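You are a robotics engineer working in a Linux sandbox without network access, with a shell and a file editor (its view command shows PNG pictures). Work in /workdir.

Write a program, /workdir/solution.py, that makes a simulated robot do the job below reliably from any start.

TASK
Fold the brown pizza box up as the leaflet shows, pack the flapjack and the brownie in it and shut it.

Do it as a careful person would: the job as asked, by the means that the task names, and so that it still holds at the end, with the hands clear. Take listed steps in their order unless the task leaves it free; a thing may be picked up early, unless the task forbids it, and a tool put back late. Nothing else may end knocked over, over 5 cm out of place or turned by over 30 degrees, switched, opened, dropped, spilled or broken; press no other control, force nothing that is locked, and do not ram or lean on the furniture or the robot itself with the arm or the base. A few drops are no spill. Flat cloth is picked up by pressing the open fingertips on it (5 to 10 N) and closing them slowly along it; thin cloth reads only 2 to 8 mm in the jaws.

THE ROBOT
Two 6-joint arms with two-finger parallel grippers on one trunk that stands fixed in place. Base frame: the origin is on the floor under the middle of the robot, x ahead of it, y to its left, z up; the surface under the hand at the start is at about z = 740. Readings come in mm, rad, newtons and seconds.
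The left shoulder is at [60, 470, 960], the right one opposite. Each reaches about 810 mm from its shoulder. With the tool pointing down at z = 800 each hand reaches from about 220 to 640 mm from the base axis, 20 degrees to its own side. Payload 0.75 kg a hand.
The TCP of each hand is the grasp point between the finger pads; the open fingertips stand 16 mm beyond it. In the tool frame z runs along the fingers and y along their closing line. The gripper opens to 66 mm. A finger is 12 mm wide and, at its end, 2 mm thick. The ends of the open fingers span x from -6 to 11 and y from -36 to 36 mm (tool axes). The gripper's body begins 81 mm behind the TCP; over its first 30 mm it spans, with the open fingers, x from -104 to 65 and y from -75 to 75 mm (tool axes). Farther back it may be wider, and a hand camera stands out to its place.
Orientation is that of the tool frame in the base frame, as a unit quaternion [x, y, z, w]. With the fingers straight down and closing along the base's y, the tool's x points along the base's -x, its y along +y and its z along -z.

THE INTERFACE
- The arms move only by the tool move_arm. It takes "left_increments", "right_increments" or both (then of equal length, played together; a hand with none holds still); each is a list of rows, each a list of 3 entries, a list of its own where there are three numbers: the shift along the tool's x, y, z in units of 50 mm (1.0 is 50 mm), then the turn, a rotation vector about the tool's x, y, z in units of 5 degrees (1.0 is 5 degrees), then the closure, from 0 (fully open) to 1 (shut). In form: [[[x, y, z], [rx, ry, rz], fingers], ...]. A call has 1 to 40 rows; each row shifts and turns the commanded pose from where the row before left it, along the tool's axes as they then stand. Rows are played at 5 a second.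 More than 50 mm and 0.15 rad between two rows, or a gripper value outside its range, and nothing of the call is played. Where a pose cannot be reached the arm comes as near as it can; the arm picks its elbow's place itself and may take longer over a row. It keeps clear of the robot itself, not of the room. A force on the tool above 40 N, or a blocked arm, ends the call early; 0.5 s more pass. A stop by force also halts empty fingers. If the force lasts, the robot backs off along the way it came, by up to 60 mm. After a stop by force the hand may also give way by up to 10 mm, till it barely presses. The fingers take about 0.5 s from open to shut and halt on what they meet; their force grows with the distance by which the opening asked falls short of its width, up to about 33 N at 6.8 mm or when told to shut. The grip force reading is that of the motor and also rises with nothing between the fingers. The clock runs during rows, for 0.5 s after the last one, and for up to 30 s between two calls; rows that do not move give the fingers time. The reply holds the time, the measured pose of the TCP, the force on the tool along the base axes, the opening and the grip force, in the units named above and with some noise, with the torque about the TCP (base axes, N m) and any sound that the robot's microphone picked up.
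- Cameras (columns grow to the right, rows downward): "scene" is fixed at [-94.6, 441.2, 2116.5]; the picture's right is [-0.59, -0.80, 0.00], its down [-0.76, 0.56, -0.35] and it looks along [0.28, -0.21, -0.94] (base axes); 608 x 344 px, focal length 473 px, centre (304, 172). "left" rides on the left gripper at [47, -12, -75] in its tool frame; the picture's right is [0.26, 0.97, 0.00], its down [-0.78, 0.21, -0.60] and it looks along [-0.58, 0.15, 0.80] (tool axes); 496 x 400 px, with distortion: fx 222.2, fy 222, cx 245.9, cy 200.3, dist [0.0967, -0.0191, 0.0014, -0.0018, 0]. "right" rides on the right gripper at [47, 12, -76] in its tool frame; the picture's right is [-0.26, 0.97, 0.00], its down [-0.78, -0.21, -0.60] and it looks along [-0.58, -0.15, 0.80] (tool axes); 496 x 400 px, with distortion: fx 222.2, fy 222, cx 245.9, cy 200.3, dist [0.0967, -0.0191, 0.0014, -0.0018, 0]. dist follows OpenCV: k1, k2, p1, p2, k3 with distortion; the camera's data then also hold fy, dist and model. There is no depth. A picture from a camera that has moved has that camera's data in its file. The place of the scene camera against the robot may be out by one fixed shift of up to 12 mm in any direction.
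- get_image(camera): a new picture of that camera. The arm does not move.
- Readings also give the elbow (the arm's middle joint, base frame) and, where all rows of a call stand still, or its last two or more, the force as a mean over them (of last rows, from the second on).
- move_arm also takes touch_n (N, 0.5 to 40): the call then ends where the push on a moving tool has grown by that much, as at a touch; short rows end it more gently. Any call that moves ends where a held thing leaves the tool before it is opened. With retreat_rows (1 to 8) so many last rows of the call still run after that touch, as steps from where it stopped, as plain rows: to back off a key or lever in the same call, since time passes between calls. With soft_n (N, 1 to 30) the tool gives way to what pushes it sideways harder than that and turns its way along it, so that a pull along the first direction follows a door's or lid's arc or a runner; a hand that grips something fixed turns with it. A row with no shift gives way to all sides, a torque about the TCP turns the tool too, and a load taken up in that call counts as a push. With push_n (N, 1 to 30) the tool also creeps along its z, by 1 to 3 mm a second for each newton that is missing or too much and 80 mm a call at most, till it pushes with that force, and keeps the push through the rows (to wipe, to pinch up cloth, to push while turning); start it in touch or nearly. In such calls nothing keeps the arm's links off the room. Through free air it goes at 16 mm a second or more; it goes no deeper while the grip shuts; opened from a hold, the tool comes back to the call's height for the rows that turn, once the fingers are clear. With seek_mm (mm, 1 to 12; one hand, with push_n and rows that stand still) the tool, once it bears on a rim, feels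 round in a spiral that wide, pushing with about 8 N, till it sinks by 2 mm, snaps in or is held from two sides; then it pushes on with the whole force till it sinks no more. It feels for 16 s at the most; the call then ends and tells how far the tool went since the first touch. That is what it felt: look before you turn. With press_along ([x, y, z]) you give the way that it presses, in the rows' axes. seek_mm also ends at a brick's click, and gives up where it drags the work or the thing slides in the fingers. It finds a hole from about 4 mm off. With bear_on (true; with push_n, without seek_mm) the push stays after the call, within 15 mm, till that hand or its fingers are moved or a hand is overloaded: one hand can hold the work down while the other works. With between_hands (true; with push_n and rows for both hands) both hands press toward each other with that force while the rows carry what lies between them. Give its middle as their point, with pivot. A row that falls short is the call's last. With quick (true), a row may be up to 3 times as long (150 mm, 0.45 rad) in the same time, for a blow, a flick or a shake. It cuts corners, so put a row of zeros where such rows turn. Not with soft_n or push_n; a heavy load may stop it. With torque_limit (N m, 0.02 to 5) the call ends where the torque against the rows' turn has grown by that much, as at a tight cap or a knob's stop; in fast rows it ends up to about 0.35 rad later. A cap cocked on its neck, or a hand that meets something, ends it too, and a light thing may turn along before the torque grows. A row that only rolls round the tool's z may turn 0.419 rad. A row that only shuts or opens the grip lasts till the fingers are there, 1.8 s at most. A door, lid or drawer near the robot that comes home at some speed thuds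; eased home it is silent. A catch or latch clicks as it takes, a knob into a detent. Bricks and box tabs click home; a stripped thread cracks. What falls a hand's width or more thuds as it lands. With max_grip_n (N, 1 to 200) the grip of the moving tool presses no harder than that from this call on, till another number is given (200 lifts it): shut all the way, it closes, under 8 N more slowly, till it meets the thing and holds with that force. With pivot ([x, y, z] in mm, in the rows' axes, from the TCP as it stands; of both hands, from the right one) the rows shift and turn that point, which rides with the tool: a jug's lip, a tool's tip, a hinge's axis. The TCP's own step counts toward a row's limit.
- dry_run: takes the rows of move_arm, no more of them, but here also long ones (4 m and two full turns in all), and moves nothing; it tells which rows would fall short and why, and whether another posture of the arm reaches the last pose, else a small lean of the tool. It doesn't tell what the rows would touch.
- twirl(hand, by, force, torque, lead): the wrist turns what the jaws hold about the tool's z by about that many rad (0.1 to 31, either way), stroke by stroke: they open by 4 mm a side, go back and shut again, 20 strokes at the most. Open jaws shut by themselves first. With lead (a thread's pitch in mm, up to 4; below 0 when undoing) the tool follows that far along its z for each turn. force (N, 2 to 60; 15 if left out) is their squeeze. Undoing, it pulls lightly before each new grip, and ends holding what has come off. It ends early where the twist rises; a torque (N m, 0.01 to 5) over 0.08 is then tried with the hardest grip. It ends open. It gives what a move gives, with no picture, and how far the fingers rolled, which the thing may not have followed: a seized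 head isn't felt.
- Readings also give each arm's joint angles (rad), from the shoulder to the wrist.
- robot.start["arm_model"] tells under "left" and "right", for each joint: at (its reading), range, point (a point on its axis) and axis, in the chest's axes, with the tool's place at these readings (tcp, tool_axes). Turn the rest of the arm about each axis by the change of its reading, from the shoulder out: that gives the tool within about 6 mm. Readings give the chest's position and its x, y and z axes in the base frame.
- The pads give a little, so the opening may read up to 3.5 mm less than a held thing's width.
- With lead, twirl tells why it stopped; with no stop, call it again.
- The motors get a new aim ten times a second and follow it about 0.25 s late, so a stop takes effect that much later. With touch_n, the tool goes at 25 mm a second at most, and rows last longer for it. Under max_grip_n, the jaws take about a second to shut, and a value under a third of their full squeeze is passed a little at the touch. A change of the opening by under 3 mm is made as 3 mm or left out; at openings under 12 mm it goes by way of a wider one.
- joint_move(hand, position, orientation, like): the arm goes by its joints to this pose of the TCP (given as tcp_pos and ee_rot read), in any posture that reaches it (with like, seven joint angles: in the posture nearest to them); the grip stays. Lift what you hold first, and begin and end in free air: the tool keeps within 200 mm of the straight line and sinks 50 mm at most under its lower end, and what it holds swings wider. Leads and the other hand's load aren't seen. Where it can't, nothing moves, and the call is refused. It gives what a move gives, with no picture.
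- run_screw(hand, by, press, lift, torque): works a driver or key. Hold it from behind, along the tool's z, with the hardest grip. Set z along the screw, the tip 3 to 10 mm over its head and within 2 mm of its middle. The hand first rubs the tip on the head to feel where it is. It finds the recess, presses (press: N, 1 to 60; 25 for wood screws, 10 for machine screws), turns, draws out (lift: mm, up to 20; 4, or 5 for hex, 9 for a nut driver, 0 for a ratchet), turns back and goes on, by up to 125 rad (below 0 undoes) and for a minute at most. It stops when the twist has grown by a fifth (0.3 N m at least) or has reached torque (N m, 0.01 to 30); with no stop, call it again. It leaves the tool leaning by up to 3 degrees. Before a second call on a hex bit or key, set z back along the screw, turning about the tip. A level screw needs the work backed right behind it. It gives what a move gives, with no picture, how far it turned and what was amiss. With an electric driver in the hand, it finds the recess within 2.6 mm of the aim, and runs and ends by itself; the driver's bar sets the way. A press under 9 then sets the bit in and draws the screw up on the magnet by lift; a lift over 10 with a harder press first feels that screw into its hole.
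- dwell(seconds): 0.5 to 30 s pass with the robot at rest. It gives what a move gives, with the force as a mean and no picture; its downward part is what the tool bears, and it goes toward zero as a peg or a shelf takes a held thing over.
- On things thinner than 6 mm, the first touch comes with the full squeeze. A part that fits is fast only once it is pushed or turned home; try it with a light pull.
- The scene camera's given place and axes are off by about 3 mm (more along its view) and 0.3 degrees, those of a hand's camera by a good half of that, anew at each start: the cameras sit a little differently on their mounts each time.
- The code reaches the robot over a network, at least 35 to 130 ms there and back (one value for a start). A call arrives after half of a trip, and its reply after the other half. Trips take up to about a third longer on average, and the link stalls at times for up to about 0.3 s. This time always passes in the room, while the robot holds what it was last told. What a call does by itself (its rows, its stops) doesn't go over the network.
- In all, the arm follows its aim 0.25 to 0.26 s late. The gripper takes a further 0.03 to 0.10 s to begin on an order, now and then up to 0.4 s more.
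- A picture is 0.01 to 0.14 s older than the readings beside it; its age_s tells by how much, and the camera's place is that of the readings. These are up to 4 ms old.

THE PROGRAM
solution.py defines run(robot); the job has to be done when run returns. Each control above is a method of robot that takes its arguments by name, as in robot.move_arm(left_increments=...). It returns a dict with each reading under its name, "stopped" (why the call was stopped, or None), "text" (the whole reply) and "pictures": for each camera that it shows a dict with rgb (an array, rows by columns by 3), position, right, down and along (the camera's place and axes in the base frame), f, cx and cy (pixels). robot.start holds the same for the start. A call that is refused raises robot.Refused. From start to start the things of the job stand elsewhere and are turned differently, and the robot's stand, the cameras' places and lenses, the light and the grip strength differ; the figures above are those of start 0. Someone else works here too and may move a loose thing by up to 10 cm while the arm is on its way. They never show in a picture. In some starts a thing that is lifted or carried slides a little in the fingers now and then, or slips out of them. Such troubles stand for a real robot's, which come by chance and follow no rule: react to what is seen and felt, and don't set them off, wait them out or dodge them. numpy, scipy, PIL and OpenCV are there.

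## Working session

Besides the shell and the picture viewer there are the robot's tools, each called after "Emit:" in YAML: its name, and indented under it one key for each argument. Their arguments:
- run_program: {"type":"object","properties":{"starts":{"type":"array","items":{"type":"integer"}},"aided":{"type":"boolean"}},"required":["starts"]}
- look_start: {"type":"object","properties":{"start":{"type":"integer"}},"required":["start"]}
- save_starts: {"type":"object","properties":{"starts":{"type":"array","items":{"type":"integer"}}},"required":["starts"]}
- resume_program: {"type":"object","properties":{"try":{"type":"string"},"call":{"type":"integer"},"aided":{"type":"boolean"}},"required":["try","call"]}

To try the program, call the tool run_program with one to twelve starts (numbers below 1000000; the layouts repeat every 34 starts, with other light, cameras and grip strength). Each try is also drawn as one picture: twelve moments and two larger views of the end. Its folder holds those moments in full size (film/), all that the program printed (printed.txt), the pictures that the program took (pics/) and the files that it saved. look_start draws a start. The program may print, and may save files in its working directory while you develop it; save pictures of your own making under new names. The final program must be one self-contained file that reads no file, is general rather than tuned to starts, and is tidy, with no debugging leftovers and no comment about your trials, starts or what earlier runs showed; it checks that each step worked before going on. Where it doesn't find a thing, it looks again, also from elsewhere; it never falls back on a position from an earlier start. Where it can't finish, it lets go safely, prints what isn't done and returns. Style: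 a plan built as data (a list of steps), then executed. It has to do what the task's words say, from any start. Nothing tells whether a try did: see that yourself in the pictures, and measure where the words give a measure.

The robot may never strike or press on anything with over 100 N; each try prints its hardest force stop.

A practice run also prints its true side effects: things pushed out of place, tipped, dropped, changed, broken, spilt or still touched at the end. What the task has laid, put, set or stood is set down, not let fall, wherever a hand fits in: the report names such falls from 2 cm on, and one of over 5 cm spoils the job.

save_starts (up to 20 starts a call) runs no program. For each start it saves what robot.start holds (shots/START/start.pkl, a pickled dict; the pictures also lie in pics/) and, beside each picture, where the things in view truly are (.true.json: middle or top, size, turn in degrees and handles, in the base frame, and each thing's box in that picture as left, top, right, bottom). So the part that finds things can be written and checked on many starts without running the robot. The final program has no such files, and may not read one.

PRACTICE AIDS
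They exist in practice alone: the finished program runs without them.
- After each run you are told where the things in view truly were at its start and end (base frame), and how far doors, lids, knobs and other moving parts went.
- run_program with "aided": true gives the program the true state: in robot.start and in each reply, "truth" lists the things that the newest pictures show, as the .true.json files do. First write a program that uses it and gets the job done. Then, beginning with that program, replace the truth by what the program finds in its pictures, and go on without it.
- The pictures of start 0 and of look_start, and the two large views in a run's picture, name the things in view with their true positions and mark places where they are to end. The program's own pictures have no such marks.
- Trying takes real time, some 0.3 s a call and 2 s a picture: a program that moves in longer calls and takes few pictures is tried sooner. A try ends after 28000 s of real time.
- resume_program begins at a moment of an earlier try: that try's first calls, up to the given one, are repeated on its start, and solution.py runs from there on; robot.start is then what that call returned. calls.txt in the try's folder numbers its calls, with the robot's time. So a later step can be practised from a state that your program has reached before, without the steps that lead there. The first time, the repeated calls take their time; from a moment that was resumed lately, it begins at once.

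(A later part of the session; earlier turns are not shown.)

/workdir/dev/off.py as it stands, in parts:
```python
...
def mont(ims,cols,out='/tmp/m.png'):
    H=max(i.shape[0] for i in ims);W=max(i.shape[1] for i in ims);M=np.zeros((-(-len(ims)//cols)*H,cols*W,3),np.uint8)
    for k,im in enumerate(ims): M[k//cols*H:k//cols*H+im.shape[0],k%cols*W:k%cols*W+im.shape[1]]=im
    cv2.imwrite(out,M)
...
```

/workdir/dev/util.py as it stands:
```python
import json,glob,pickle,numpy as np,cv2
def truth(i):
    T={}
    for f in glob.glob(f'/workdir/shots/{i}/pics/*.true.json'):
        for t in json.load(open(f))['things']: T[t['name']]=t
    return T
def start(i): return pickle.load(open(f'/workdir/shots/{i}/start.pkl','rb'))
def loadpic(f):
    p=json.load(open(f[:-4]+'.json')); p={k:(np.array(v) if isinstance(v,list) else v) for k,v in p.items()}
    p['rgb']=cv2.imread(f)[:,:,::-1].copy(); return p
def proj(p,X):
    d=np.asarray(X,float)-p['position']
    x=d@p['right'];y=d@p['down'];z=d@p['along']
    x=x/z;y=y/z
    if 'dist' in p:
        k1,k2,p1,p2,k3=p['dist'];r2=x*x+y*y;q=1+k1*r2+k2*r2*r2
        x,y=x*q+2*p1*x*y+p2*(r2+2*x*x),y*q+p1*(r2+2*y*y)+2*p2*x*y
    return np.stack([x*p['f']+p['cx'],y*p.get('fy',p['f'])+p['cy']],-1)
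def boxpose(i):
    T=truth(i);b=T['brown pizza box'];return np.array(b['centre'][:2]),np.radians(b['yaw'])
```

Emit:
run_program:
  starts: [126,127,128,129,130,131,132,133,134,135,136,137]

```text
start 126: the program ran to its end; ended at 1188 s after 408 calls; force stops 0; side effects: none; picture: runs/084_start126/film.png
truly, at the start (base frame, mm): brown pizza box middle [468.0, 274.0, 741.0], turned 10.0 degrees; flapjack middle [387.0, -24.0, 748.0], turned 71.0 degrees; brown pizza box inside top [468.0, 276.0, 743.0], turned 10.0 degrees; brownie middle [613.0, -176.0, 748.0], turned 118.0 degrees; brown pizza box back wall middle [447.0, 393.0, 741.0], turned to -0.0 degrees (shut 90.0, open 0.0); brown pizza box left back ear middle [334.0, 369.0, 741.0], turned to 0.0 degrees (shut 90.0, open 0.0); brown pizza box left side middle [355.0, 254.0, 741.0], turned to 0.0 degrees (shut 90.0, open 0.0); brown pizza box right back ear middle [561.0, 410.0, 741.0], turned to 0.0 degrees (shut 90.0, open 0.0); brown pizza box lid middle [426.0, 506.0, 741.0], turned to 0.0 degrees (shut 90.0, open 0.0); brown pizza box right side middle [582.0, 295.0, 741.0], turned to -0.0 degrees (shut 90.0, open 0.0); brown pizza box left lid wing middle [323.0, 490.0, 741.0], turned to 0.0 degrees (shut 90.0, open 0.0); brown pizza box right lid wing middle [528.0, 528.0, 741.0], turned to 0.0 degrees (shut 90.0, open 0.0); brown pizza box front wall middle [490.0, 156.0, 741.0], turned to -0.0 degrees (shut 90.0, open 0.0); brown pizza box left front ear middle [376.0, 138.0, 741.0], turned to -0.0 degrees (shut 90.0, open 0.0); brown pizza box wall top middle [496.0, 124.0, 741.0], turned to -0.0 degrees (shut 90.0, open 0.0); brown pizza box right front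 ear middle [603.0, 179.0, 741.0], turned to -0.0 degrees (shut 90.0, open 0.0)
truly, at the end (base frame, mm): 
truly, parts that move: brown pizza box back wall turns from 90 (shut) to 0 (open) degrees: -0 at the start, -0.6 to 90.4 on the way, 87.9 at the end; brown pizza box left back ear turns from 90 (shut) to 0 (open) degrees: 0 at the start, -61.3 to 151.5 on the way, 89.5 at the end; brown pizza box left side turns from 90 (shut) to 0 (open) degrees: 0 at the start, 0 to 155.7 on the way, 91.3 at the end; brown pizza box right back ear turns from 90 (shut) to 0 (open) degrees: 0 at the start, -74 to 145.5 on the way, 89.5 at the end; brown pizza box lid turns from 90 (shut) to 0 (open) degrees: 0 at the start, -1.1 to 94.3 on the way, 94.2 at the end; brown pizza box right side turns from 90 (shut) to 0 (open) degrees: -0 at the start, -0 to 159.7 on the way, 90.2 at the end; brown pizza box left lid wing turns from 90 (shut) to 0 (open) degrees: 0 at the start, 0 to 160 on the way, 94.7 at the end; brown pizza box right lid wing turns from 90 (shut) to 0 (open) degrees: 0 at the start, 0 to 163.6 on the way, 96.6 at the end
The box is folded, packed and shut.

start 127: the program ran to its end; ended at 1454 s after 508 calls; force stops 0; side effects: none; picture: runs/084_start127/film.png
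truly, at the start (base frame, mm): brown pizza box middle [335.0, 250.0, 741.0], turned 66.0 degrees; flapjack middle [546.0, -65.0, 748.0], turned 53.0 degrees; brown pizza box inside top [333.0, 251.0, 743.0], turned 66.0 degrees; brownie middle [598.0, 102.0, 748.0], turned -139.0 degrees; leaflet middle [482.0, 567.0, 873.0], turned -46.0 degrees; brown pizza box right side middle [382.0, 355.0, 741.0], turned to -0.0 degrees (shut 90.0, open 0.0); brown pizza box right back ear middle [274.0, 403.0, 741.0], turned to 0.0 degrees (shut 90.0, open 0.0); brown pizza box right front ear middle [489.0, 307.0, 741.0], turned to -0.0 degrees (shut 90.0, open 0.0); brown pizza box back wall middle [225.0, 299.0, 741.0], turned to -0.0 degrees (shut 90.0, open 0.0); brown pizza box right lid wing middle [159.0, 443.0, 741.0], turned to 0.0 degrees (shut 90.0, open 0.0); brown pizza box front wall middle [445.0, 201.0, 741.0], turned to -0.0 degrees (shut 90.0, open 0.0); brown pizza box wall top middle [474.0, 188.0, 741.0], turned to -0.0 degrees (shut 90.0, open 0.0); brown pizza box lid middle [120.0, 346.0, 741.0], turned to 0.0 degrees (shut 90.0, open 0.0); brown pizza box inner wall middle [502.0, 175.0, 741.0], turned to -0.0 degrees (shut 90.0, open 0.0); brown pizza box left side middle [288.0, 145.0, 741.0], turned to 0.0 degrees (shut 90.0, open 0.0); brown pizza box left back ear middle [180.0, 193.0, 741.0], turned to 0.0 degrees (shut 90.0, open 0.0)
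truly, at the end (base frame, mm): leaflet middle [482.0, 567.0, 873.0], turned -46.0 degrees
truly, parts that move: brown pizza box right side turns from 90 (shut) to 0 (open) degrees: -0 at the start, -0 to 158.9 on the way, 90.3 at the end; brown pizza box right back ear turns from 90 (shut) to 0 (open) degrees: 0 at the start, -71.4 to 149.5 on the way, 89.5 at the end; brown pizza box right front ear turns from 90 (shut) to 0 (open) degrees: -0 at the start, -71.4 to 148.4 on the way, 89.6 at the end; brown pizza box back wall turns from 90 (shut) to 0 (open) degrees: -0 at the start, -1.3 to 90.4 on the way, 87.9 at the end; brown pizza box right lid wing turns from 90 (shut) to 0 (open) degrees: 0 at the start, 0 to 159.7 on the way, 93 at the end; brown pizza box front wall turns from 90 (shut) to 0 (open) degrees: -0 at the start, -1.1 to 90.5 on the way, 89.5 at the end; brown pizza box wall top turns from 90 (shut) to 0 (open) degrees: -0 at the start, -0.2 to 98.1 on the way, 84 at the end; brown pizza box lid turns from 90 (shut) to 0 (open) degrees: 0 at the start, -1.1 to 94.3 on the way, 94.3 at the end
fold up the right wall: a thing is not where it was
The box is folded, packed and shut.

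start 128: the program ran to its end; ended at 1203 s after 420 calls; force stops 0; side effects: none; picture: runs/084_start128/film.png
truly, at the start (base frame, mm): brown pizza box middle [444.0, 67.0, 741.0], turned 8.0 degrees; flapjack middle [314.0, -159.0, 748.0], turned 150.0 degrees; brown pizza box inside top [444.0, 69.0, 743.0], turned 8.0 degrees; brownie middle [439.0, -249.0, 748.0], turned -54.0 degrees; brown pizza box left front ear middle [348.0, -66.0, 741.0], turned to -0.0 degrees (shut 90.0, open 0.0); brown pizza box inner wall middle [471.0, -115.0, 741.0], turned to -0.0 degrees (shut 90.0, open 0.0); brown pizza box left back ear middle [313.0, 166.0, 741.0], turned to 0.0 degrees (shut 90.0, open 0.0); brown pizza box left side middle [330.0, 50.0, 741.0], turned to 0.0 degrees (shut 90.0, open 0.0); brown pizza box wall top middle [467.0, -84.0, 741.0], turned to -0.0 degrees (shut 90.0, open 0.0); brown pizza box front wall middle [462.0, -52.0, 741.0], turned to -0.0 degrees (shut 90.0, open 0.0); brown pizza box back wall middle [427.0, 186.0, 741.0], turned to -0.0 degrees (shut 90.0, open 0.0); brown pizza box left lid wing middle [306.0, 288.0, 741.0], turned to 0.0 degrees (shut 90.0, open 0.0); brown pizza box lid middle [410.0, 300.0, 741.0], turned to 0.0 degrees (shut 90.0, open 0.0); brown pizza box right front ear middle [575.0, -33.0, 741.0], turned to -0.0 degrees (shut 90.0, open 0.0); brown pizza box right back ear middle [541.0, 200.0, 741.0], turned to 0.0 degrees (shut 90.0, open 0.0); brown pizza box right side middle [558.0, 84.0, 741.0], turned to -0.0 degrees (shut 90.0, open 0.0)
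truly, at the end (base frame, mm): 
truly, parts that move: brown pizza box left front ear turns from 90 (shut) to 0 (open) degrees: -0 at the start, -43.4 to 151.4 on the way, 89.6 at the end; brown pizza box inner wall turns from 90 (shut) to 0 (open) degrees: -0 at the start, -0 to 100.2 on the way, 98.1 at the end; brown pizza box left back ear turns from 90 (shut) to 0 (open) degrees: 0 at the start, -43.4 to 152.1 on the way, 89.5 at the end; brown pizza box left side turns from 90 (shut) to 0 (open) degrees: 0 at the start, 0 to 150.6 on the way, 89.7 at the end; brown pizza box wall top turns from 90 (shut) to 0 (open) degrees: -0 at the start, -0.2 to 98 on the way, 81.1 at the end; brown pizza box front wall turns from 90 (shut) to 0 (open) degrees: -0 at the start, -3.2 to 90.5 on the way, 89.6 at the end; brown pizza box back wall turns from 90 (shut) to 0 (open) degrees: -0 at the start, -0.8 to 90.4 on the way, 87.9 at the end; brown pizza box left lid wing turns from 90 (shut) to 0 (open) degrees: 0 at the start, 0 to 157.1 on the way, 92.8 at the end
fold up the right wall: a thing is not where it was
fold in the right front ear: a thing is not where it was
pack the brownie: stopped in row 6 (right hand): the held thing left the tool; the commanded pose is now the measured one
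The box is folded, packed and shut.

start 129: the program ran to its end; ended at 1310 s after 463 calls; force stops 0; side effects: none; picture: runs/084_start129/film.png
truly, at the start (base frame, mm): brown pizza box middle [327.0, 270.0, 741.0], turned 62.0 degrees; flapjack middle [471.0, 1.0, 748.0], turned 101.0 degrees; brown pizza box inside top [325.0, 270.0, 743.0], turned 62.0 degrees; brownie middle [567.0, 161.0, 748.0], turned -42.0 degrees; brown pizza box right back ear middle [276.0, 426.0, 741.0], turned to 0.0 degrees (shut 90.0, open 0.0); brown pizza box right side middle [380.0, 372.0, 741.0], turned to -0.0 degrees (shut 90.0, open 0.0); brown pizza box back wall middle [220.0, 325.0, 741.0], turned to -0.0 degrees (shut 90.0, open 0.0); leaflet middle [451.0, 587.0, 873.0], turned -46.0 degrees; brown pizza box right lid wing middle [163.0, 473.0, 741.0], turned to 0.0 degrees (shut 90.0, open 0.0); brown pizza box lid middle [118.0, 378.0, 741.0], turned to 0.0 degrees (shut 90.0, open 0.0); brown pizza box left back ear middle [169.0, 222.0, 741.0], turned to 0.0 degrees (shut 90.0, open 0.0); brown pizza box right front ear middle [484.0, 317.0, 741.0], turned to -0.0 degrees (shut 90.0, open 0.0); brown pizza box left side middle [273.0, 168.0, 741.0], turned to 0.0 degrees (shut 90.0, open 0.0); brown pizza box front wall middle [433.0, 214.0, 741.0], turned to -0.0 degrees (shut 90.0, open 0.0); brown pizza box wall top middle [462.0, 199.0, 741.0], turned to -0.0 degrees (shut 90.0, open 0.0); brown pizza box inner wall middle [489.0, 185.0, 741.0], turned to -0.0 degrees (shut 90.0, open 0.0)
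truly, at the end (base frame, mm): leaflet middle [451.0, 587.0, 873.0], turned -46.0 degrees
truly, parts that move: brown pizza box right back ear turns from 90 (shut) to 0 (open) degrees: 0 at the start, -68.3 to 150.8 on the way, 89.5 at the end; brown pizza box right side turns from 90 (shut) to 0 (open) degrees: -0 at the start, -0 to 158 on the way, 90.1 at the end; brown pizza box back wall turns from 90 (shut) to 0 (open) degrees: -0 at the start, -1.2 to 90.4 on the way, 87.9 at the end; brown pizza box right lid wing turns from 90 (shut) to 0 (open) degrees: 0 at the start, 0 to 156.7 on the way, 91.9 at the end; brown pizza box lid turns from 90 (shut) to 0 (open) degrees: 0 at the start, -1 to 94.3 on the way, 94.3 at the end; brown pizza box left back ear turns from 90 (shut) to 0 (open) degrees: 0 at the start, -52.7 to 152.2 on the way, 89.5 at the end; brown pizza box right front ear turns from 90 (shut) to 0 (open) degrees: -0 at the start, -68.4 to 150.3 on the way, 89.6 at the end; brown pizza box left side turns from 90 (shut) to 0 (open) degrees: 0 at the start, 0 to 153.2 on the way, 91.1 at the end
The box is folded, packed and shut.

start 130: the program ran to its end; ended at 396 s after 157 calls; force stops 0; side effects: bake brownie was dropped, not set down; brownie was let fall 10 cm into its place; picture: runs/084_start130/film.png
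truly, at the start (base frame, mm): brown pizza box middle [430.0, 242.0, 741.0], turned 18.0 degrees; flapjack middle [257.0, -177.0, 748.0], turned -92.0 degrees; brown pizza box inside top [429.0, 244.0, 743.0], turned 18.0 degrees; brownie middle [427.0, -96.0, 748.0], turned -170.0 degrees; brown pizza box left side middle [320.0, 206.0, 741.0], turned to 0.0 degrees (shut 90.0, open 0.0); brown pizza box left front ear middle [358.0, 94.0, 741.0], turned to -0.0 degrees (shut 90.0, open 0.0); brown pizza box front wall middle [468.0, 128.0, 741.0], turned to -0.0 degrees (shut 90.0, open 0.0); brown pizza box wall top middle [478.0, 98.0, 741.0], turned to -0.0 degrees (shut 90.0, open 0.0); brown pizza box left back ear middle [283.0, 317.0, 741.0], turned to 0.0 degrees (shut 90.0, open 0.0); brown pizza box back wall middle [391.0, 356.0, 741.0], turned to -0.0 degrees (shut 90.0, open 0.0); brown pizza box inner wall middle [488.0, 68.0, 741.0], turned to -0.0 degrees (shut 90.0, open 0.0); brown pizza box right side middle [539.0, 279.0, 741.0], turned to -0.0 degrees (shut 90.0, open 0.0); brown pizza box right front ear middle [576.0, 167.0, 741.0], turned to -0.0 degrees (shut 90.0, open 0.0); brown pizza box right back ear middle [501.0, 390.0, 741.0], turned to 0.0 degrees (shut 90.0, open 0.0); brown pizza box left lid wing middle [255.0, 436.0, 741.0], turned to 0.0 degrees (shut 90.0, open 0.0); brown pizza box lid middle [355.0, 466.0, 741.0], turned to 0.0 degrees (shut 90.0, open 0.0)
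truly, at the end (base frame, mm): brown pizza box middle [430.0, 242.0, 741.0], turned 18.0 degrees; flapjack middle [257.0, -177.0, 748.0], turned -92.0 degrees; brown pizza box inside top [429.0, 244.0, 743.0], turned 18.0 degrees; brownie middle [481.0, -161.0, 766.0], turned 153.0 degrees; brown pizza box lid middle [355.0, 466.0, 741.0], turned to 0.0 degrees (shut 90.0, open 0.0); brown pizza box back wall middle [391.0, 356.0, 741.0], turned to -0.0 degrees (shut 90.0, open 0.0); brown pizza box left lid wing middle [255.0, 436.0, 741.0], turned to 0.0 degrees (shut 90.0, open 0.0); brown pizza box left back ear middle [283.0, 317.0, 741.0], turned to 0.0 degrees (shut 90.0, open 0.0)
truly, parts that move: brown pizza box left side turns from 90 (shut) to 0 (open) degrees: 0 at the start, 0 to 0 on the way, 0 at the end; brown pizza box left front ear turns from 90 (shut) to 0 (open) degrees: -0 at the start, -0 to -0 on the way, -0 at the end; brown pizza box front wall turns from 90 (shut) to 0 (open) degrees: -0 at the start, -0 to -0 on the way, -0 at the end; brown pizza box wall top turns from 90 (shut) to 0 (open) degrees: -0 at the start, -0 to -0 on the way, -0 at the end; brown pizza box left back ear turns from 90 (shut) to 0 (open) degrees: 0 at the start, 0 to 0 on the way, 0 at the end; brown pizza box back wall turns from 90 (shut) to 0 (open) degrees: -0 at the start, -0 to -0 on the way, -0 at the end; brown pizza box inner wall turns from 90 (shut) to 0 (open) degrees: -0 at the start, -0 to -0 on the way, -0 at the end; brown pizza box right side turns from 90 (shut) to 0 (open) degrees: -0 at the start, -0 to -0 on the way, -0 at the end
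fold up the right wall: stopped in row 6 (left hand): the held thing left the tool; the commanded pose is now the measured one
fold up the right wall: the brownie was not found
fold up the right wall: the brownie was not found
fold up the right wall: the brownie was not found
fold up the right wall: the brownie was not found
fold up the right wall: the brownie was not found
Given up: could not fold up the right wall. Not done: fold up the right wall; fold up the left wall; fold in the right front ear; fold in the left front ear; fold in the right back ear; fold in the left back ear; fold up the front wall; roll the inner wall over and lock it; fold up the right wing; fold up the left wing; fold up the flap; raise the lid; pack the flapjack; pack the brownie; shut the lid

start 131: the program ran to its end; ended at 1190 s after 428 calls; force stops 0; side effects: none; picture: runs/084_start131/film.png
truly, at the start (base frame, mm): brown pizza box middle [302.0, -12.0, 741.0], turned 31.0 degrees; flapjack middle [265.0, -317.0, 748.0], turned 109.0 degrees; brown pizza box inside top [301.0, -10.0, 743.0], turned 31.0 degrees; brownie middle [488.0, -257.0, 748.0], turned -17.0 degrees; brown pizza box back wall middle [240.0, 91.0, 741.0], turned to -0.0 degrees (shut 90.0, open 0.0); brown pizza box left side middle [204.0, -72.0, 741.0], turned to 0.0 degrees (shut 90.0, open 0.0); brown pizza box right side middle [401.0, 48.0, 741.0], turned to -0.0 degrees (shut 90.0, open 0.0); brown pizza box front wall middle [365.0, -114.0, 741.0], turned to -0.0 degrees (shut 90.0, open 0.0); brown pizza box right back ear middle [339.0, 149.0, 741.0], turned to 0.0 degrees (shut 90.0, open 0.0); brown pizza box wall top middle [381.0, -142.0, 741.0], turned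 to -0.0 degrees (shut 90.0, open 0.0); brown pizza box left front ear middle [265.0, -172.0, 741.0], turned to -0.0 degrees (shut 90.0, open 0.0); brown pizza box right front ear middle [462.0, -52.0, 741.0], turned to -0.0 degrees (shut 90.0, open 0.0); brown pizza box inner wall middle [398.0, -168.0, 741.0], turned to -0.0 degrees (shut 90.0, open 0.0); brown pizza box lid middle [180.0, 189.0, 741.0], turned to -0.0 degrees (shut 90.0, open 0.0); brown pizza box right lid wing middle [267.0, 247.0, 741.0], turned to 0.0 degrees (shut 90.0, open 0.0); brown pizza box lid flap middle [122.0, 283.0, 741.0], turned to 0.0 degrees (shut 90.0, open 0.0)
truly, at the end (base frame, mm): 
truly, parts that move: brown pizza box back wall turns from 90 (shut) to 0 (open) degrees: -0 at the start, -0.8 to 90.4 on the way, 87.9 at the end; brown pizza box left side turns from 90 (shut) to 0 (open) degrees: 0 at the start, 0 to 153.6 on the way, 91.1 at the end; brown pizza box right side turns from 90 (shut) to 0 (open) degrees: -0 at the start, -0 to 158.9 on the way, 90.2 at the end; brown pizza box front wall turns from 90 (shut) to 0 (open) degrees: -0 at the start, -2.4 to 90.5 on the way, 89.6 at the end; brown pizza box right back ear turns from 90 (shut) to 0 (open) degrees: 0 at the start, -71.4 to 149.7 on the way, 89.5 at the end; brown pizza box wall top turns from 90 (shut) to 0 (open) degrees: -0 at the start, -0.2 to 98.2 on the way, 80.6 at the end; brown pizza box left front ear turns from 90 (shut) to 0 (open) degrees: -0 at the start, -54.3 to 150.8 on the way, 89.6 at the end; brown pizza box right front ear turns from 90 (shut) to 0 (open) degrees: -0 at the start, -71.5 to 149.2 on the way, 89.6 at the end
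The box is folded, packed and shut.

start 132: the program ran to its end; ended at 1202 s after 418 calls; force stops 0; side effects: none; picture: runs/084_start132/film.png
truly, at the start (base frame, mm): brown pizza box middle [336.0, 120.0, 741.0], turned -13.0 degrees; flapjack middle [332.0, -333.0, 748.0], turned 157.0 degrees; brown pizza box inside top [337.0, 122.0, 743.0], turned -13.0 degrees; brownie middle [516.0, -157.0, 748.0], turned 83.0 degrees; brown pizza box front wall middle [309.0, 3.0, 741.0], turned to -0.0 degrees (shut 90.0, open 0.0); brown pizza box right side middle [449.0, 94.0, 741.0], turned to -0.0 degrees (shut 90.0, open 0.0); brown pizza box left side middle [224.0, 147.0, 741.0], turned to 0.0 degrees (shut 90.0, open 0.0); brown pizza box wall top middle [302.0, -28.0, 741.0], turned to -0.0 degrees (shut 90.0, open 0.0); brown pizza box back wall middle [364.0, 237.0, 741.0], turned to -0.0 degrees (shut 90.0, open 0.0); brown pizza box right front ear middle [421.0, -20.0, 741.0], turned to -0.0 degrees (shut 90.0, open 0.0); brown pizza box left front ear middle [198.0, 32.0, 741.0], turned to -0.0 degrees (shut 90.0, open 0.0); brown pizza box inner wall middle [294.0, -58.0, 741.0], turned to -0.0 degrees (shut 90.0, open 0.0); brown pizza box right back ear middle [475.0, 208.0, 741.0], turned to 0.0 degrees (shut 90.0, open 0.0); brown pizza box left back ear middle [252.0, 261.0, 741.0], turned to 0.0 degrees (shut 90.0, open 0.0); brown pizza box lid middle [390.0, 349.0, 741.0], turned to 0.0 degrees (shut 90.0, open 0.0); leaflet middle [659.0, 167.0, 873.0], turned -90.0 degrees
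truly, at the end (base frame, mm): 
truly, parts that move: brown pizza box front wall turns from 90 (shut) to 0 (open) degrees: -0 at the start, -0.6 to 90.6 on the way, 89.6 at the end; brown pizza box right side turns from 90 (shut) to 0 (open) degrees: -0 at the start, -0 to 159.9 on the way, 91 at the end; brown pizza box left side turns from 90 (shut) to 0 (open) degrees: 0 at the start, 0 to 150.9 on the way, 90.1 at the end; brown pizza box wall top turns from 90 (shut) to 0 (open) degrees: -0 at the start, -0.2 to 98.1 on the way, 81 at the end; brown pizza box back wall turns from 90 (shut) to 0 (open) degrees: -0 at the start, -0.9 to 90.4 on the way, 87.9 at the end; brown pizza box right front ear turns from 90 (shut) to 0 (open) degrees: -0 at the start, -74.8 to 150.4 on the way, 89.6 at the end; brown pizza box left front ear turns from 90 (shut) to 0 (open) degrees: -0 at the start, -44.4 to 151 on the way, 89.6 at the end; brown pizza box inner wall turns from 90 (shut) to 0 (open) degrees: -0 at the start, -0 to 100.4 on the way, 98.2 at the end
The box is folded, packed and shut.

start 133: the program ran to its end; ended at 1497 s after 538 calls; force stops 0; side effects: none; picture: runs/084_start133/film.png
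truly, at the start (base frame, mm): brown pizza box middle [324.0, 270.0, 741.0], turned 69.0 degrees; flapjack middle [518.0, 56.0, 748.0], turned 14.0 degrees; brownie middle [611.0, 117.0, 748.0], turned -174.0 degrees; brown pizza box right side middle [365.0, 378.0, 741.0], turned to -0.0 degrees (shut 90.0, open 0.0); brown pizza box right front ear middle [475.0, 336.0, 741.0], turned to -0.0 degrees (shut 90.0, open 0.0); brown pizza box left front ear middle [393.0, 121.0, 741.0], turned to -0.0 degrees (shut 90.0, open 0.0); leaflet middle [505.0, 596.0, 873.0], turned -46.0 degrees; brown pizza box front wall middle [437.0, 227.0, 741.0], turned to -0.0 degrees (shut 90.0, open 0.0); brown pizza box right back ear middle [255.0, 419.0, 741.0], turned to 0.0 degrees (shut 90.0, open 0.0); brown pizza box wall top middle [466.0, 216.0, 741.0], turned to -0.0 degrees (shut 90.0, open 0.0); brown pizza box left side middle [283.0, 162.0, 741.0], turned to 0.0 degrees (shut 90.0, open 0.0); brown pizza box inner wall middle [496.0, 205.0, 741.0], turned to -0.0 degrees (shut 90.0, open 0.0); brown pizza box back wall middle [212.0, 313.0, 741.0], turned to -0.0 degrees (shut 90.0, open 0.0); brown pizza box left back ear middle [173.0, 204.0, 741.0], turned to 0.0 degrees (shut 90.0, open 0.0)
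truly, at the end (base frame, mm): leaflet middle [505.0, 596.0, 873.0], turned -46.0 degrees
truly, parts that move: brown pizza box right side turns from 90 (shut) to 0 (open) degrees: -0 at the start, -0 to 156.8 on the way, 90.5 at the end; brown pizza box right front ear turns from 90 (shut) to 0 (open) degrees: -0 at the start, -64.7 to 149.4 on the way, 89.6 at the end; brown pizza box left front ear turns from 90 (shut) to 0 (open) degrees: -0 at the start, -42.1 to 150.6 on the way, 89.6 at the end; brown pizza box front wall turns from 90 (shut) to 0 (open) degrees: -0 at the start, -2.8 to 90.5 on the way, 89.6 at the end; brown pizza box right back ear turns from 90 (shut) to 0 (open) degrees: 0 at the start, -64.7 to 150.3 on the way, 89.5 at the end; brown pizza box wall top turns from 90 (shut) to 0 (open) degrees: -0 at the start, -0.2 to 98.2 on the way, 81.1 at the end; brown pizza box left side turns from 90 (shut) to 0 (open) degrees: 0 at the start, 0 to 150.3 on the way, 89.7 at the end; brown pizza box inner wall turns from 90 (shut) to 0 (open) degrees: -0 at the start, -0 to 100.3 on the way, 98.1 at the end
pack the flapjack: the left hand has no bar in it
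pack the flapjack: the left hand has no bar in it
pack the flapjack: the left hand has no bar in it
The box is folded, packed and shut.

start 134: the program ran to its end; ended at 1370 s after 472 calls; force stops 0; side effects: none; picture: runs/084_start134/film.png
truly, at the start (base frame, mm): brown pizza box middle [263.0, 238.0, 741.0], turned 41.0 degrees; flapjack middle [357.0, -34.0, 748.0], turned -137.0 degrees; brown pizza box inside top [262.0, 239.0, 743.0], turned 41.0 degrees; brownie middle [496.0, 30.0, 748.0], turned -174.0 degrees; leaflet middle [407.0, 541.0, 873.0], turned -47.0 degrees; brown pizza box right side middle [350.0, 314.0, 741.0], turned to -0.0 degrees (shut 90.0, open 0.0); brown pizza box right back ear middle [273.0, 402.0, 741.0], turned to 0.0 degrees (shut 90.0, open 0.0); brown pizza box right front ear middle [427.0, 225.0, 741.0], turned to -0.0 degrees (shut 90.0, open 0.0); brown pizza box back wall middle [184.0, 329.0, 741.0], turned to -0.0 degrees (shut 90.0, open 0.0); brown pizza box right lid wing middle [185.0, 487.0, 741.0], turned to 0.0 degrees (shut 90.0, open 0.0); brown pizza box front wall middle [342.0, 147.0, 741.0], turned to -0.0 degrees (shut 90.0, open 0.0); brown pizza box lid middle [109.0, 415.0, 741.0], turned to 0.0 degrees (shut 90.0, open 0.0); brown pizza box wall top middle [363.0, 123.0, 741.0], turned to -0.0 degrees (shut 90.0, open 0.0); brown pizza box left side middle [177.0, 162.0, 741.0], turned to 0.0 degrees (shut 90.0, open 0.0); brown pizza box inner wall middle [384.0, 100.0, 741.0], turned to -0.0 degrees (shut 90.0, open 0.0); brown pizza box left front ear middle [254.0, 74.0, 741.0], turned to -0.0 degrees (shut 90.0, open 0.0)
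truly, at the end (base frame, mm): leaflet middle [407.0, 541.0, 873.0], turned -47.0 degrees
truly, parts that move: brown pizza box right side turns from 90 (shut) to 0 (open) degrees: -0 at the start, -0 to 158.8 on the way, 89.9 at the end; brown pizza box right back ear turns from 90 (shut) to 0 (open) degrees: 0 at the start, -71 to 149.3 on the way, 89.5 at the end; brown pizza box right front ear turns from 90 (shut) to 0 (open) degrees: -0 at the start, -71 to 149.2 on the way, 89.6 at the end; brown pizza box back wall turns from 90 (shut) to 0 (open) degrees: -0 at the start, -1.4 to 90.4 on the way, 87.9 at the end; brown pizza box right lid wing turns from 90 (shut) to 0 (open) degrees: 0 at the start, 0 to 160.8 on the way, 95 at the end; brown pizza box front wall turns from 90 (shut) to 0 (open) degrees: -0 at the start, -1 to 90.5 on the way, 89.6 at the end; brown pizza box lid turns from 90 (shut) to 0 (open) degrees: 0 at the start, -0.9 to 94.2 on the way, 94.2 at the end; brown pizza box wall top turns from 90 (shut) to 0 (open) degrees: -0 at the start, -0.2 to 98 on the way, 80.2 at the end
The box is folded, packed and shut.

start 135: the program ran to its end; ended at 1238 s after 435 calls; force stops 0; side effects: none; picture: runs/084_start135/film.png
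truly, at the start (base frame, mm): brown pizza box middle [415.0, 46.0, 741.0], turned 20.0 degrees; flapjack middle [325.0, -251.0, 748.0], turned -125.0 degrees; brown pizza box inside top [414.0, 48.0, 743.0], turned 20.0 degrees; brownie middle [436.0, -408.0, 748.0], turned -123.0 degrees; brown pizza box left side middle [306.0, 7.0, 741.0], turned to 0.0 degrees (shut 90.0, open 0.0); brown pizza box left back ear middle [266.0, 118.0, 741.0], turned to 0.0 degrees (shut 90.0, open 0.0); brown pizza box back wall middle [374.0, 159.0, 741.0], turned to -0.0 degrees (shut 90.0, open 0.0); brown pizza box left front ear middle [347.0, -103.0, 741.0], turned to -0.0 degrees (shut 90.0, open 0.0); brown pizza box front wall middle [456.0, -67.0, 741.0], turned to -0.0 degrees (shut 90.0, open 0.0); brown pizza box inner wall middle [477.0, -126.0, 741.0], turned to -0.0 degrees (shut 90.0, open 0.0); brown pizza box right side middle [523.0, 86.0, 741.0], turned to -0.0 degrees (shut 90.0, open 0.0); brown pizza box wall top middle [467.0, -97.0, 741.0], turned to -0.0 degrees (shut 90.0, open 0.0); brown pizza box right back ear middle [483.0, 196.0, 741.0], turned to 0.0 degrees (shut 90.0, open 0.0); brown pizza box left lid wing middle [235.0, 235.0, 741.0], turned to 0.0 degrees (shut 90.0, open 0.0); brown pizza box lid middle [334.0, 268.0, 741.0], turned to 0.0 degrees (shut 90.0, open 0.0); brown pizza box right front ear middle [563.0, -25.0, 741.0], turned to -0.0 degrees (shut 90.0, open 0.0)
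truly, at the end (base frame, mm): 
truly, parts that move: brown pizza box left side turns from 90 (shut) to 0 (open) degrees: 0 at the start, 0 to 151.9 on the way, 91.1 at the end; brown pizza box left back ear turns from 90 (shut) to 0 (open) degrees: 0 at the start, -48.3 to 147.5 on the way, 89.5 at the end; brown pizza box back wall turns from 90 (shut) to 0 (open) degrees: -0 at the start, -1.2 to 90.4 on the way, 87.9 at the end; brown pizza box left front ear turns from 90 (shut) to 0 (open) degrees: -0 at the start, -48.3 to 150.9 on the way, 89.6 at the end; brown pizza box front wall turns from 90 (shut) to 0 (open) degrees: -0 at the start, -0.1 to 90.5 on the way, 89.6 at the end; brown pizza box inner wall turns from 90 (shut) to 0 (open) degrees: -0 at the start, -0 to 98.4 on the way, 97.2 at the end; brown pizza box right side turns from 90 (shut) to 0 (open) degrees: -0 at the start, -0 to 159.5 on the way, 91.3 at the end; brown pizza box wall top turns from 90 (shut) to 0 (open) degrees: -0 at the start, -0.2 to 98.4 on the way, 82 at the end
pack the brownie: stopped in row 6 (right hand): the held thing left the tool; the commanded pose is now the measured one
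The box is folded, packed and shut.

start 136: the program ran to its end; ended at 381 s after 158 calls; force stops 0; side effects: none; picture: runs/084_start136/film.png
truly, at the start (base frame, mm): brown pizza box middle [312.0, 179.0, 741.0], turned 24.0 degrees; flapjack middle [475.0, -83.0, 748.0], turned 42.0 degrees; brown pizza box inside top [311.0, 180.0, 743.0], turned 24.0 degrees; brownie middle [370.0, -205.0, 748.0], turned -156.0 degrees; brown pizza box right side middle [417.0, 226.0, 741.0], turned to -0.0 degrees (shut 90.0, open 0.0); brown pizza box right back ear middle [368.0, 333.0, 741.0], turned to 0.0 degrees (shut 90.0, open 0.0); brown pizza box back wall middle [262.0, 289.0, 741.0], turned to -0.0 degrees (shut 90.0, open 0.0); brown pizza box left front ear middle [255.0, 24.0, 741.0], turned to -0.0 degrees (shut 90.0, open 0.0); brown pizza box right front ear middle [465.0, 118.0, 741.0], turned to -0.0 degrees (shut 90.0, open 0.0); brown pizza box inner wall middle [387.0, 11.0, 741.0], turned to -0.0 degrees (shut 90.0, open 0.0); brown pizza box front wall middle [361.0, 69.0, 741.0], turned to -0.0 degrees (shut 90.0, open 0.0); brown pizza box wall top middle [374.0, 40.0, 741.0], turned to -0.0 degrees (shut 90.0, open 0.0); brown pizza box left side middle [206.0, 132.0, 741.0], turned to 0.0 degrees (shut 90.0, open 0.0); brown pizza box right lid wing middle [309.0, 439.0, 741.0], turned to 0.0 degrees (shut 90.0, open 0.0); brown pizza box lid middle [215.0, 394.0, 741.0], turned to 0.0 degrees (shut 90.0, open 0.0); leaflet middle [667.0, 308.0, 873.0], turned -90.0 degrees
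truly, at the end (base frame, mm): brown pizza box middle [312.0, 179.0, 741.0], turned 24.0 degrees; flapjack middle [420.0, 525.0, 766.0], turned -166.0 degrees; brown pizza box inside top [311.0, 180.0, 743.0], turned 24.0 degrees; brownie middle [370.0, -205.0, 748.0], turned -156.0 degrees; brown pizza box right lid wing middle [309.0, 439.0, 741.0], turned to 0.0 degrees (shut 90.0, open 0.0); brown pizza box right back ear middle [368.0, 333.0, 741.0], turned to 0.0 degrees (shut 90.0, open 0.0)
truly, parts that move: brown pizza box right side turns from 90 (shut) to 0 (open) degrees: -0 at the start, -0 to -0 on the way, -0 at the end; brown pizza box right back ear turns from 90 (shut) to 0 (open) degrees: 0 at the start, 0 to 0 on the way, 0 at the end; brown pizza box back wall turns from 90 (shut) to 0 (open) degrees: -0 at the start, -0 to -0 on the way, -0 at the end; brown pizza box left front ear turns from 90 (shut) to 0 (open) degrees: -0 at the start, -0 to -0 on the way, -0 at the end; brown pizza box right front ear turns from 90 (shut) to 0 (open) degrees: -0 at the start, -0 to -0 on the way, -0 at the end; brown pizza box inner wall turns from 90 (shut) to 0 (open) degrees: -0 at the start, -0 to -0 on the way, -0 at the end; brown pizza box front wall turns from 90 (shut) to 0 (open) degrees: -0 at the start, -0 to -0 on the way, -0 at the end; brown pizza box wall top turns from 90 (shut) to 0 (open) degrees: -0 at the start, -0 to -0 on the way, -0 at the end
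fold up the right wall: stopped in row 36 (left hand): the held thing left the tool; the commanded pose is now the measured one
fold up the right wall: the flapjack was not found
fold up the right wall: the flapjack was not found
fold up the right wall: the flapjack was not found
fold up the right wall: the flapjack was not found
fold up the right wall: the flapjack was not found
Given up: could not fold up the right wall. Not done: fold up the right wall; fold up the left wall; fold in the right front ear; fold in the left front ear; fold in the right back ear; fold in the left back ear; fold up the front wall; roll the inner wall over and lock it; fold up the right wing; fold up the left wing; fold up the flap; raise the lid; pack the flapjack; pack the brownie; shut the lid

start 137: the program ran to its end; ended at 1251 s after 447 calls; force stops 0; side effects: none; picture: runs/084_start137/film.png
truly, at the start (base frame, mm): brown pizza box middle [353.0, 118.0, 741.0], turned 39.0 degrees; flapjack middle [399.0, -146.0, 748.0], turned -160.0 degrees; brown pizza box inside top [352.0, 119.0, 743.0], turned 39.0 degrees; brownie middle [634.0, 119.0, 748.0], turned 34.0 degrees; brown pizza box left front ear middle [338.0, -46.0, 741.0], turned to -0.0 degrees (shut 90.0, open 0.0); brown pizza box wall top middle [449.0, 0.0, 741.0], turned to -0.0 degrees (shut 90.0, open 0.0); brown pizza box front wall middle [429.0, 25.0, 741.0], turned to -0.0 degrees (shut 90.0, open 0.0); brown pizza box inner wall middle [469.0, -24.0, 741.0], turned to -0.0 degrees (shut 90.0, open 0.0); brown pizza box left side middle [264.0, 45.0, 741.0], turned to 0.0 degrees (shut 90.0, open 0.0); brown pizza box right back ear middle [368.0, 282.0, 741.0],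 turned to 0.0 degrees (shut 90.0, open 0.0); brown pizza box right side middle [443.0, 191.0, 741.0], turned to -0.0 degrees (shut 90.0, open 0.0); brown pizza box back wall middle [277.0, 211.0, 741.0], turned to -0.0 degrees (shut 90.0, open 0.0); leaflet middle [513.0, 434.0, 873.0], turned -45.0 degrees; brown pizza box right lid wing middle [283.0, 369.0, 741.0], turned to 0.0 degrees (shut 90.0, open 0.0); brown pizza box lid middle [205.0, 301.0, 741.0], turned to 0.0 degrees (shut 90.0, open 0.0); brown pizza box left back ear middle [190.0, 137.0, 741.0], turned to 0.0 degrees (shut 90.0, open 0.0)
truly, at the end (base frame, mm): leaflet middle [513.0, 434.0, 873.0], turned -45.0 degrees
truly, parts that move: brown pizza box left front ear turns from 90 (shut) to 0 (open) degrees: -0 at the start, -56.5 to 151 on the way, 89.6 at the end; brown pizza box wall top turns from 90 (shut) to 0 (open) degrees: -0 at the start, -0.2 to 98.1 on the way, 79.8 at the end; brown pizza box front wall turns from 90 (shut) to 0 (open) degrees: -0 at the start, -2.2 to 90.5 on the way, 89.6 at the end; brown pizza box inner wall turns from 90 (shut) to 0 (open) degrees: -0 at the start, -0 to 100.7 on the way, 99.4 at the end; brown pizza box left side turns from 90 (shut) to 0 (open) degrees: 0 at the start, 0 to 154.3 on the way, 91.2 at the end; brown pizza box right back ear turns from 90 (shut) to 0 (open) degrees: 0 at the start, -61.1 to 150 on the way, 89.5 at the end; brown pizza box right side turns from 90 (shut) to 0 (open) degrees: -0 at the start, -0 to 155.7 on the way, 90.5 at the end; brown pizza box back wall turns from 90 (shut) to 0 (open) degrees: -0 at the start, -1 to 90.4 on the way, 87.8 at the end
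shut the lid: a thing is not where it was
The box is folded, packed and shut.
```

```bash
cd /workdir
for s in 130 136; do echo == $s; awk '{printf "%s:%s:%s ", $1,$2,substr($4,1,1)}' runs/084_start$s/calls.txt | cut -c1-1100 | fold -w 220; ls runs/084_start$s/pics | grep png | head -40 | tr '\n' ' '; ls runs/084_start$s/film; done
```

```text
== 130
1:3.0:m 2:5.3:m 3:5.4:g 4:9.7:m 5:9.8:g 6:16.9:m 7:17.0:g 8:19.2:m 9:19.3:g 10:22.1:m 11:22.2:g 12:31.0:m 13:33.2:m 14:33.3:g 15:35.9:m 16:36.0:g 17:43.7:m 18:46.4:m 19:46.5:g 20:51.1:m 21:51.2:g 22:54.2:m 23:54.3:g 24:5
7.5:m 25:57.6:g 26:66.4:m 27:68.7:m 28:68.8:g 29:71.8:m 30:71.9:g 31:80.5:m 32:82.8:m 33:90.5:d 34:124.7:m 35:124.8:g 36:126.0:m 37:126.1:g 38:127.6:m 39:131.0:m 40:132.8:m 41:135.3:m 42:136.7:m 43:138.9:m 44:142.3:m 45:
144.8:m 46:144.9:g 47:147.3:m 48:147.5:g 49:151.8:m 50:151.9:g 51:155.9:m 52:160.2:m 53:160.3:g 54:164.3:m 55:166.9:m 56:166.9:g 57:169.2:m 58:172.1:m 59:172.2:g 60:174.8:m 61:177.1:m 62:177.2:g 63:179.4:m 64:185.6:m 65:
185.7:g 66:191.7:m 67:194.4:m 68:194.5:g 69:196.9:m 70:197.1:g 71:201.3:m 72:201.5:g 73:205.6:m 74:210.0:m 75:210.1:g 76:214.1:m 77:216.7:m 78:216.8:g 79:219.0:m 80:222.0:m 81:222.1:g 82:224.8:m 83:227.1:m 84:227.2:g 85:
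229.4:m 86:236.0:m 87:236.1:g 88:242.3:m 89:245.1:m 90:245.1:g 91:247.6:m 92:247.7:g 93:252.2:m 94:252.2:g 95:256.3:m 96:260.6:m 97:260.7:g 98:264.8:m 99:267.4:m 100:267.4:g 101:269.6:m 102:272.6:m 103:272.7:g 104:275.3:
000_left.png 000_right.png 000_scene.png 004_scene.png 006_left.png 009_left.png 011_left.png 014_left.png 018_left.png 020_left.png 024_right.png 027_right.png 029_right.png 032_right.png 036_right.png 039_right.png 047_left.png 049_left.png 060_left.png 062_scene.png 064_right.png 068_left.png 072_left.png 075_right.png 079_left.png 083_left.png 086_left.png 089_scene.png 091_right.png 095_left.png 098_left.png 102_right.png 105_left.png 109_left.png 112_left.png 114_scene.png 116_right.png 119_left.png 123_left.png 126_right.png 00_0s.png
01_17s.png
02_51s.png
03_72s.png
04_125s.png
05_148s.png
06_186s.png
07_210s.png
08_248s.png
09_295s.png
10_347s.png
11_396s.png
== 136
1:3.0:m 2:5.0:m 3:5.1:g 4:8.9:m 5:9.0:g 6:13.7:m 7:13.7:g 8:17.2:m 9:17.3:g 10:23.5:m 11:23.6:g 12:32.0:m 13:40.0:m 14:40.1:g 15:42.5:m 16:42.6:g 17:50.9:m 18:53.3:m 19:53.4:g 20:57.6:m 21:57.7:g 22:60.5:m 23:60.6:g 24:6
4.0:m 25:64.1:g 26:72.7:m 27:75.7:m 28:75.8:g 29:78.4:m 30:78.5:g 31:87.1:m 32:88.5:m 33:96.5:d 34:130.9:m 35:131.0:g 36:132.2:m 37:132.3:g 38:133.7:m 39:136.9:m 40:138.7:m 41:146.8:m 42:148.2:m 43:150.4:m 44:151.2:m 45:
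154.8:m 46:157.1:m 47:157.2:g 48:159.4:m 49:159.6:g 50:162.2:m 51:162.2:g 52:164.4:m 53:168.0:m 54:168.0:g 55:171.3:m 56:173.4:m 57:173.5:g 58:175.3:m 59:178.0:m 60:178.1:g 61:180.5:m 62:183.9:m 63:184.0:g 64:187.0:m 65:
193.1:m 66:193.2:g 67:199.0:m 68:201.8:m 69:201.8:g 70:204.1:m 71:204.2:g 72:206.8:m 73:206.9:g 74:209.1:m 75:212.6:m 76:212.7:g 77:216.0:m 78:218.3:m 79:218.3:g 80:220.2:m 81:223.0:m 82:223.1:g 83:225.5:m 84:228.6:m 85:
228.7:g 86:231.7:m 87:237.8:m 88:237.9:g 89:243.8:m 90:246.3:m 91:246.3:g 92:248.6:m 93:248.7:g 94:251.2:m 95:251.3:g 96:253.5:m 97:257.0:m 98:257.1:g 99:260.3:m 100:262.4:m 101:262.5:g 102:264.3:m 103:267.0:m 104:267.1:
000_left.png 000_right.png 000_scene.png 004_scene.png 006_left.png 009_left.png 011_left.png 014_left.png 019_left.png 021_left.png 025_right.png 028_right.png 030_right.png 033_right.png 037_right.png 040_right.png 048_left.png 050_left.png 063_left.png 065_scene.png 067_left.png 070_left.png 074_left.png 078_right.png 081_left.png 085_left.png 088_left.png 091_scene.png 093_left.png 096_left.png 100_left.png 103_right.png 107_left.png 110_left.png 114_left.png 116_scene.png 118_left.png 121_left.png 125_left.png 128_right.png 00_0s.png
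01_14s.png
02_51s.png
03_73s.png
04_96s.png
05_147s.png
06_178s.png
07_204s.png
08_244s.png
09_282s.png
10_337s.png
11_381s.png
```

View /workdir/runs/084_start130/film.png

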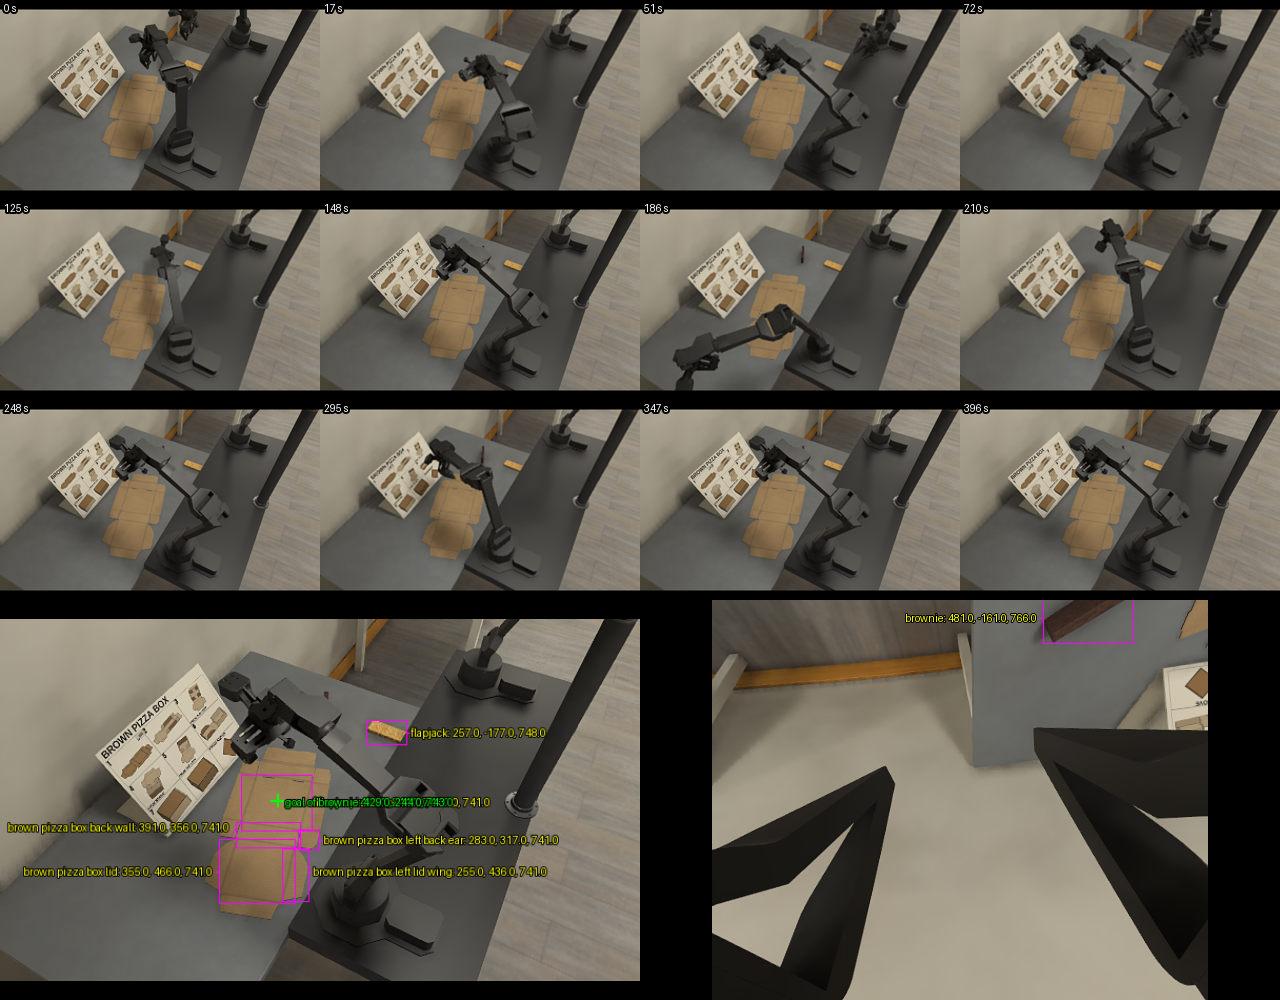

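```bash
cd /workdir; grep -h -A3 "STOPPED.*held thing left" runs/0[678]*/log.txt | grep "TROUBLE in lay_bar\|TROUBLE in take_bar" | sed 's/the commanded pose is now the measured one//' | cut -c1-200; grep -h "[fb]tilt" runs/0[5678]*/log.txt | cut -c1-160 | head -20
cat > /tmp/t.py <<'E'
from off import *
ims=[]
for s,names in ((130,['039_right','060_left','064_right','068_left','072_left','075_right']),(136,['040_right','063_left','067_left','070_left','074_left','081_left'])):
    import os
    fs=sorted(glob.glob(f'runs/084_start{s}/pics/*.png'))
    for n in names:
        im=cv2.imread(f'runs/084_start{s}/pics/{n}.png');im=cv2.resize(im,None,fx=.8,fy=.8,interpolation=cv2.INTER_AREA);cv2.putText(im,f'{s} {n}',(4,16),0,.5,(0,255,255),1);ims.append(im)
mont(ims,3)
E
./py /tmp/t.py
```

```text
[73 220s]   TROUBLE in lay_bar: stopped in row 26 (left hand): the held thing left the tool;  bx=620 bz=748 byaw=177 btilt=0
[57 178s]   TROUBLE in lay_bar: stopped in row 4 (left hand): the held thing left the tool;  bx=649 bz=748 btilt=0
[58 191s]   TROUBLE in lay_bar: stopped in row 3 (right hand): the held thing left the tool;  x=398 y=297 yaw=-7 bx=385 by=19 bz=748 byaw=-154 btilt=0
[442 1184s]   TROUBLE in lay_bar: stopped in row 5 (left hand): the held thing left the tool;  bx=283 by=773 bz=748 byaw=112 btilt=0
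[416 1179s]   TROUBLE in take_bar: stopped in row 5 (left hand): the held thing left the tool;  fyaw=-153
[42 140s]   TROUBLE in take_bar: stopped in row 5 (right hand): the held thing left the tool;  
[450 1286s]   TROUBLE in take_bar: stopped in row 5 (left hand): the held thing left the tool;  bx=251 by=799
[72 186s]   TROUBLE in lay_bar: stopped in row 5 (right hand): the held thing left the tool;  bx=304 by=-191 bz=748 btilt=0
[461 1288s]   TROUBLE in take_bar: stopped in row 5 (left hand): the held thing left the tool;  by=930 byaw=-66
[436 1307s]   TROUBLE in take_bar: stopped in row 6 (left hand): the held thing left the tool;  bx=205 by=899 byaw=84
[462 1387s]   TROUBLE in lay_bar: stopped in row 19 (left hand): the held thing left the tool;  bx=232 by=845 bz=748 byaw=79
[78 238s]   TROUBLE in lay_bar: stopped in row 5 (left hand): the held thing left the tool;  bx=163 by=903 bz=748 byaw=-67
[325 913s]   took w50.9 f2.9 fz=772 ftilt=23
[329 922s]   laid tilt=170 fx=718 fy=-461 fz=748 fyaw=120 ftilt=0
[41 157s]   TROUBLE in park: stopped in row 12 (left hand): the force on the tool passed its limit at 40 N (the readings are from after the stop); the commanded
[46 171s]   inspect err [-2. -2.  0.]  | bx=397 by=782 bz=748 byaw=45 btilt=0
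[40 136s]   took w50.4 f3.1 fx=385 fz=779 ftilt=11
[45 145s]   laid fx=680 fy=-273 fz=748 fyaw=91 ftilt=0
[56 170s]   took w46.8 f4.0 bz=779 btilt=3
[61 179s]   laid bx=619 by=-142 bz=748 byaw=149 btilt=0
[37 122s]   took w50.6 f3.9 fy=-138 fz=771 ftilt=2
[43 139s]   laid fx=289 fy=648 fz=748 fyaw=180 ftilt=0
[39 132s]   took w51.0 f2.3 fz=780 ftilt=5
[44 140s]   laid fx=324 fy=-427 fz=748 fyaw=-90 ftilt=0
[71 205s]   took w46.2 f3.2 bx=583 by=58 bz=776 btilt=2
[73 220s]   TROUBLE in lay_bar: stopped in row 26 (left hand): the held thing left the tool; the commanded pose is now the measured one bx=620 bz=748 byaw=177 b
[41 138s]   took w50.9 f2.7 fx=267 fy=-40 fz=782 ftilt=11
[46 145s]   laid fx=325 fy=18 fz=748 fyaw=-121 ftilt=0
[56 175s]   took w46.9 f2.8 bx=653 by=122 bz=761 btilt=12
[57 178s]   TROUBLE in lay_bar: stopped in row 4 (left hand): the held thing left the tool; the commanded pose is now the measured one bx=649 bz=748 btilt=0
[470 1282s]   took w48.2 f2.0 bx=634 by=107 bz=766 btilt=17
[475 1290s]   laid bx=594 by=83 bz=748 byaw=29 btilt=0
```

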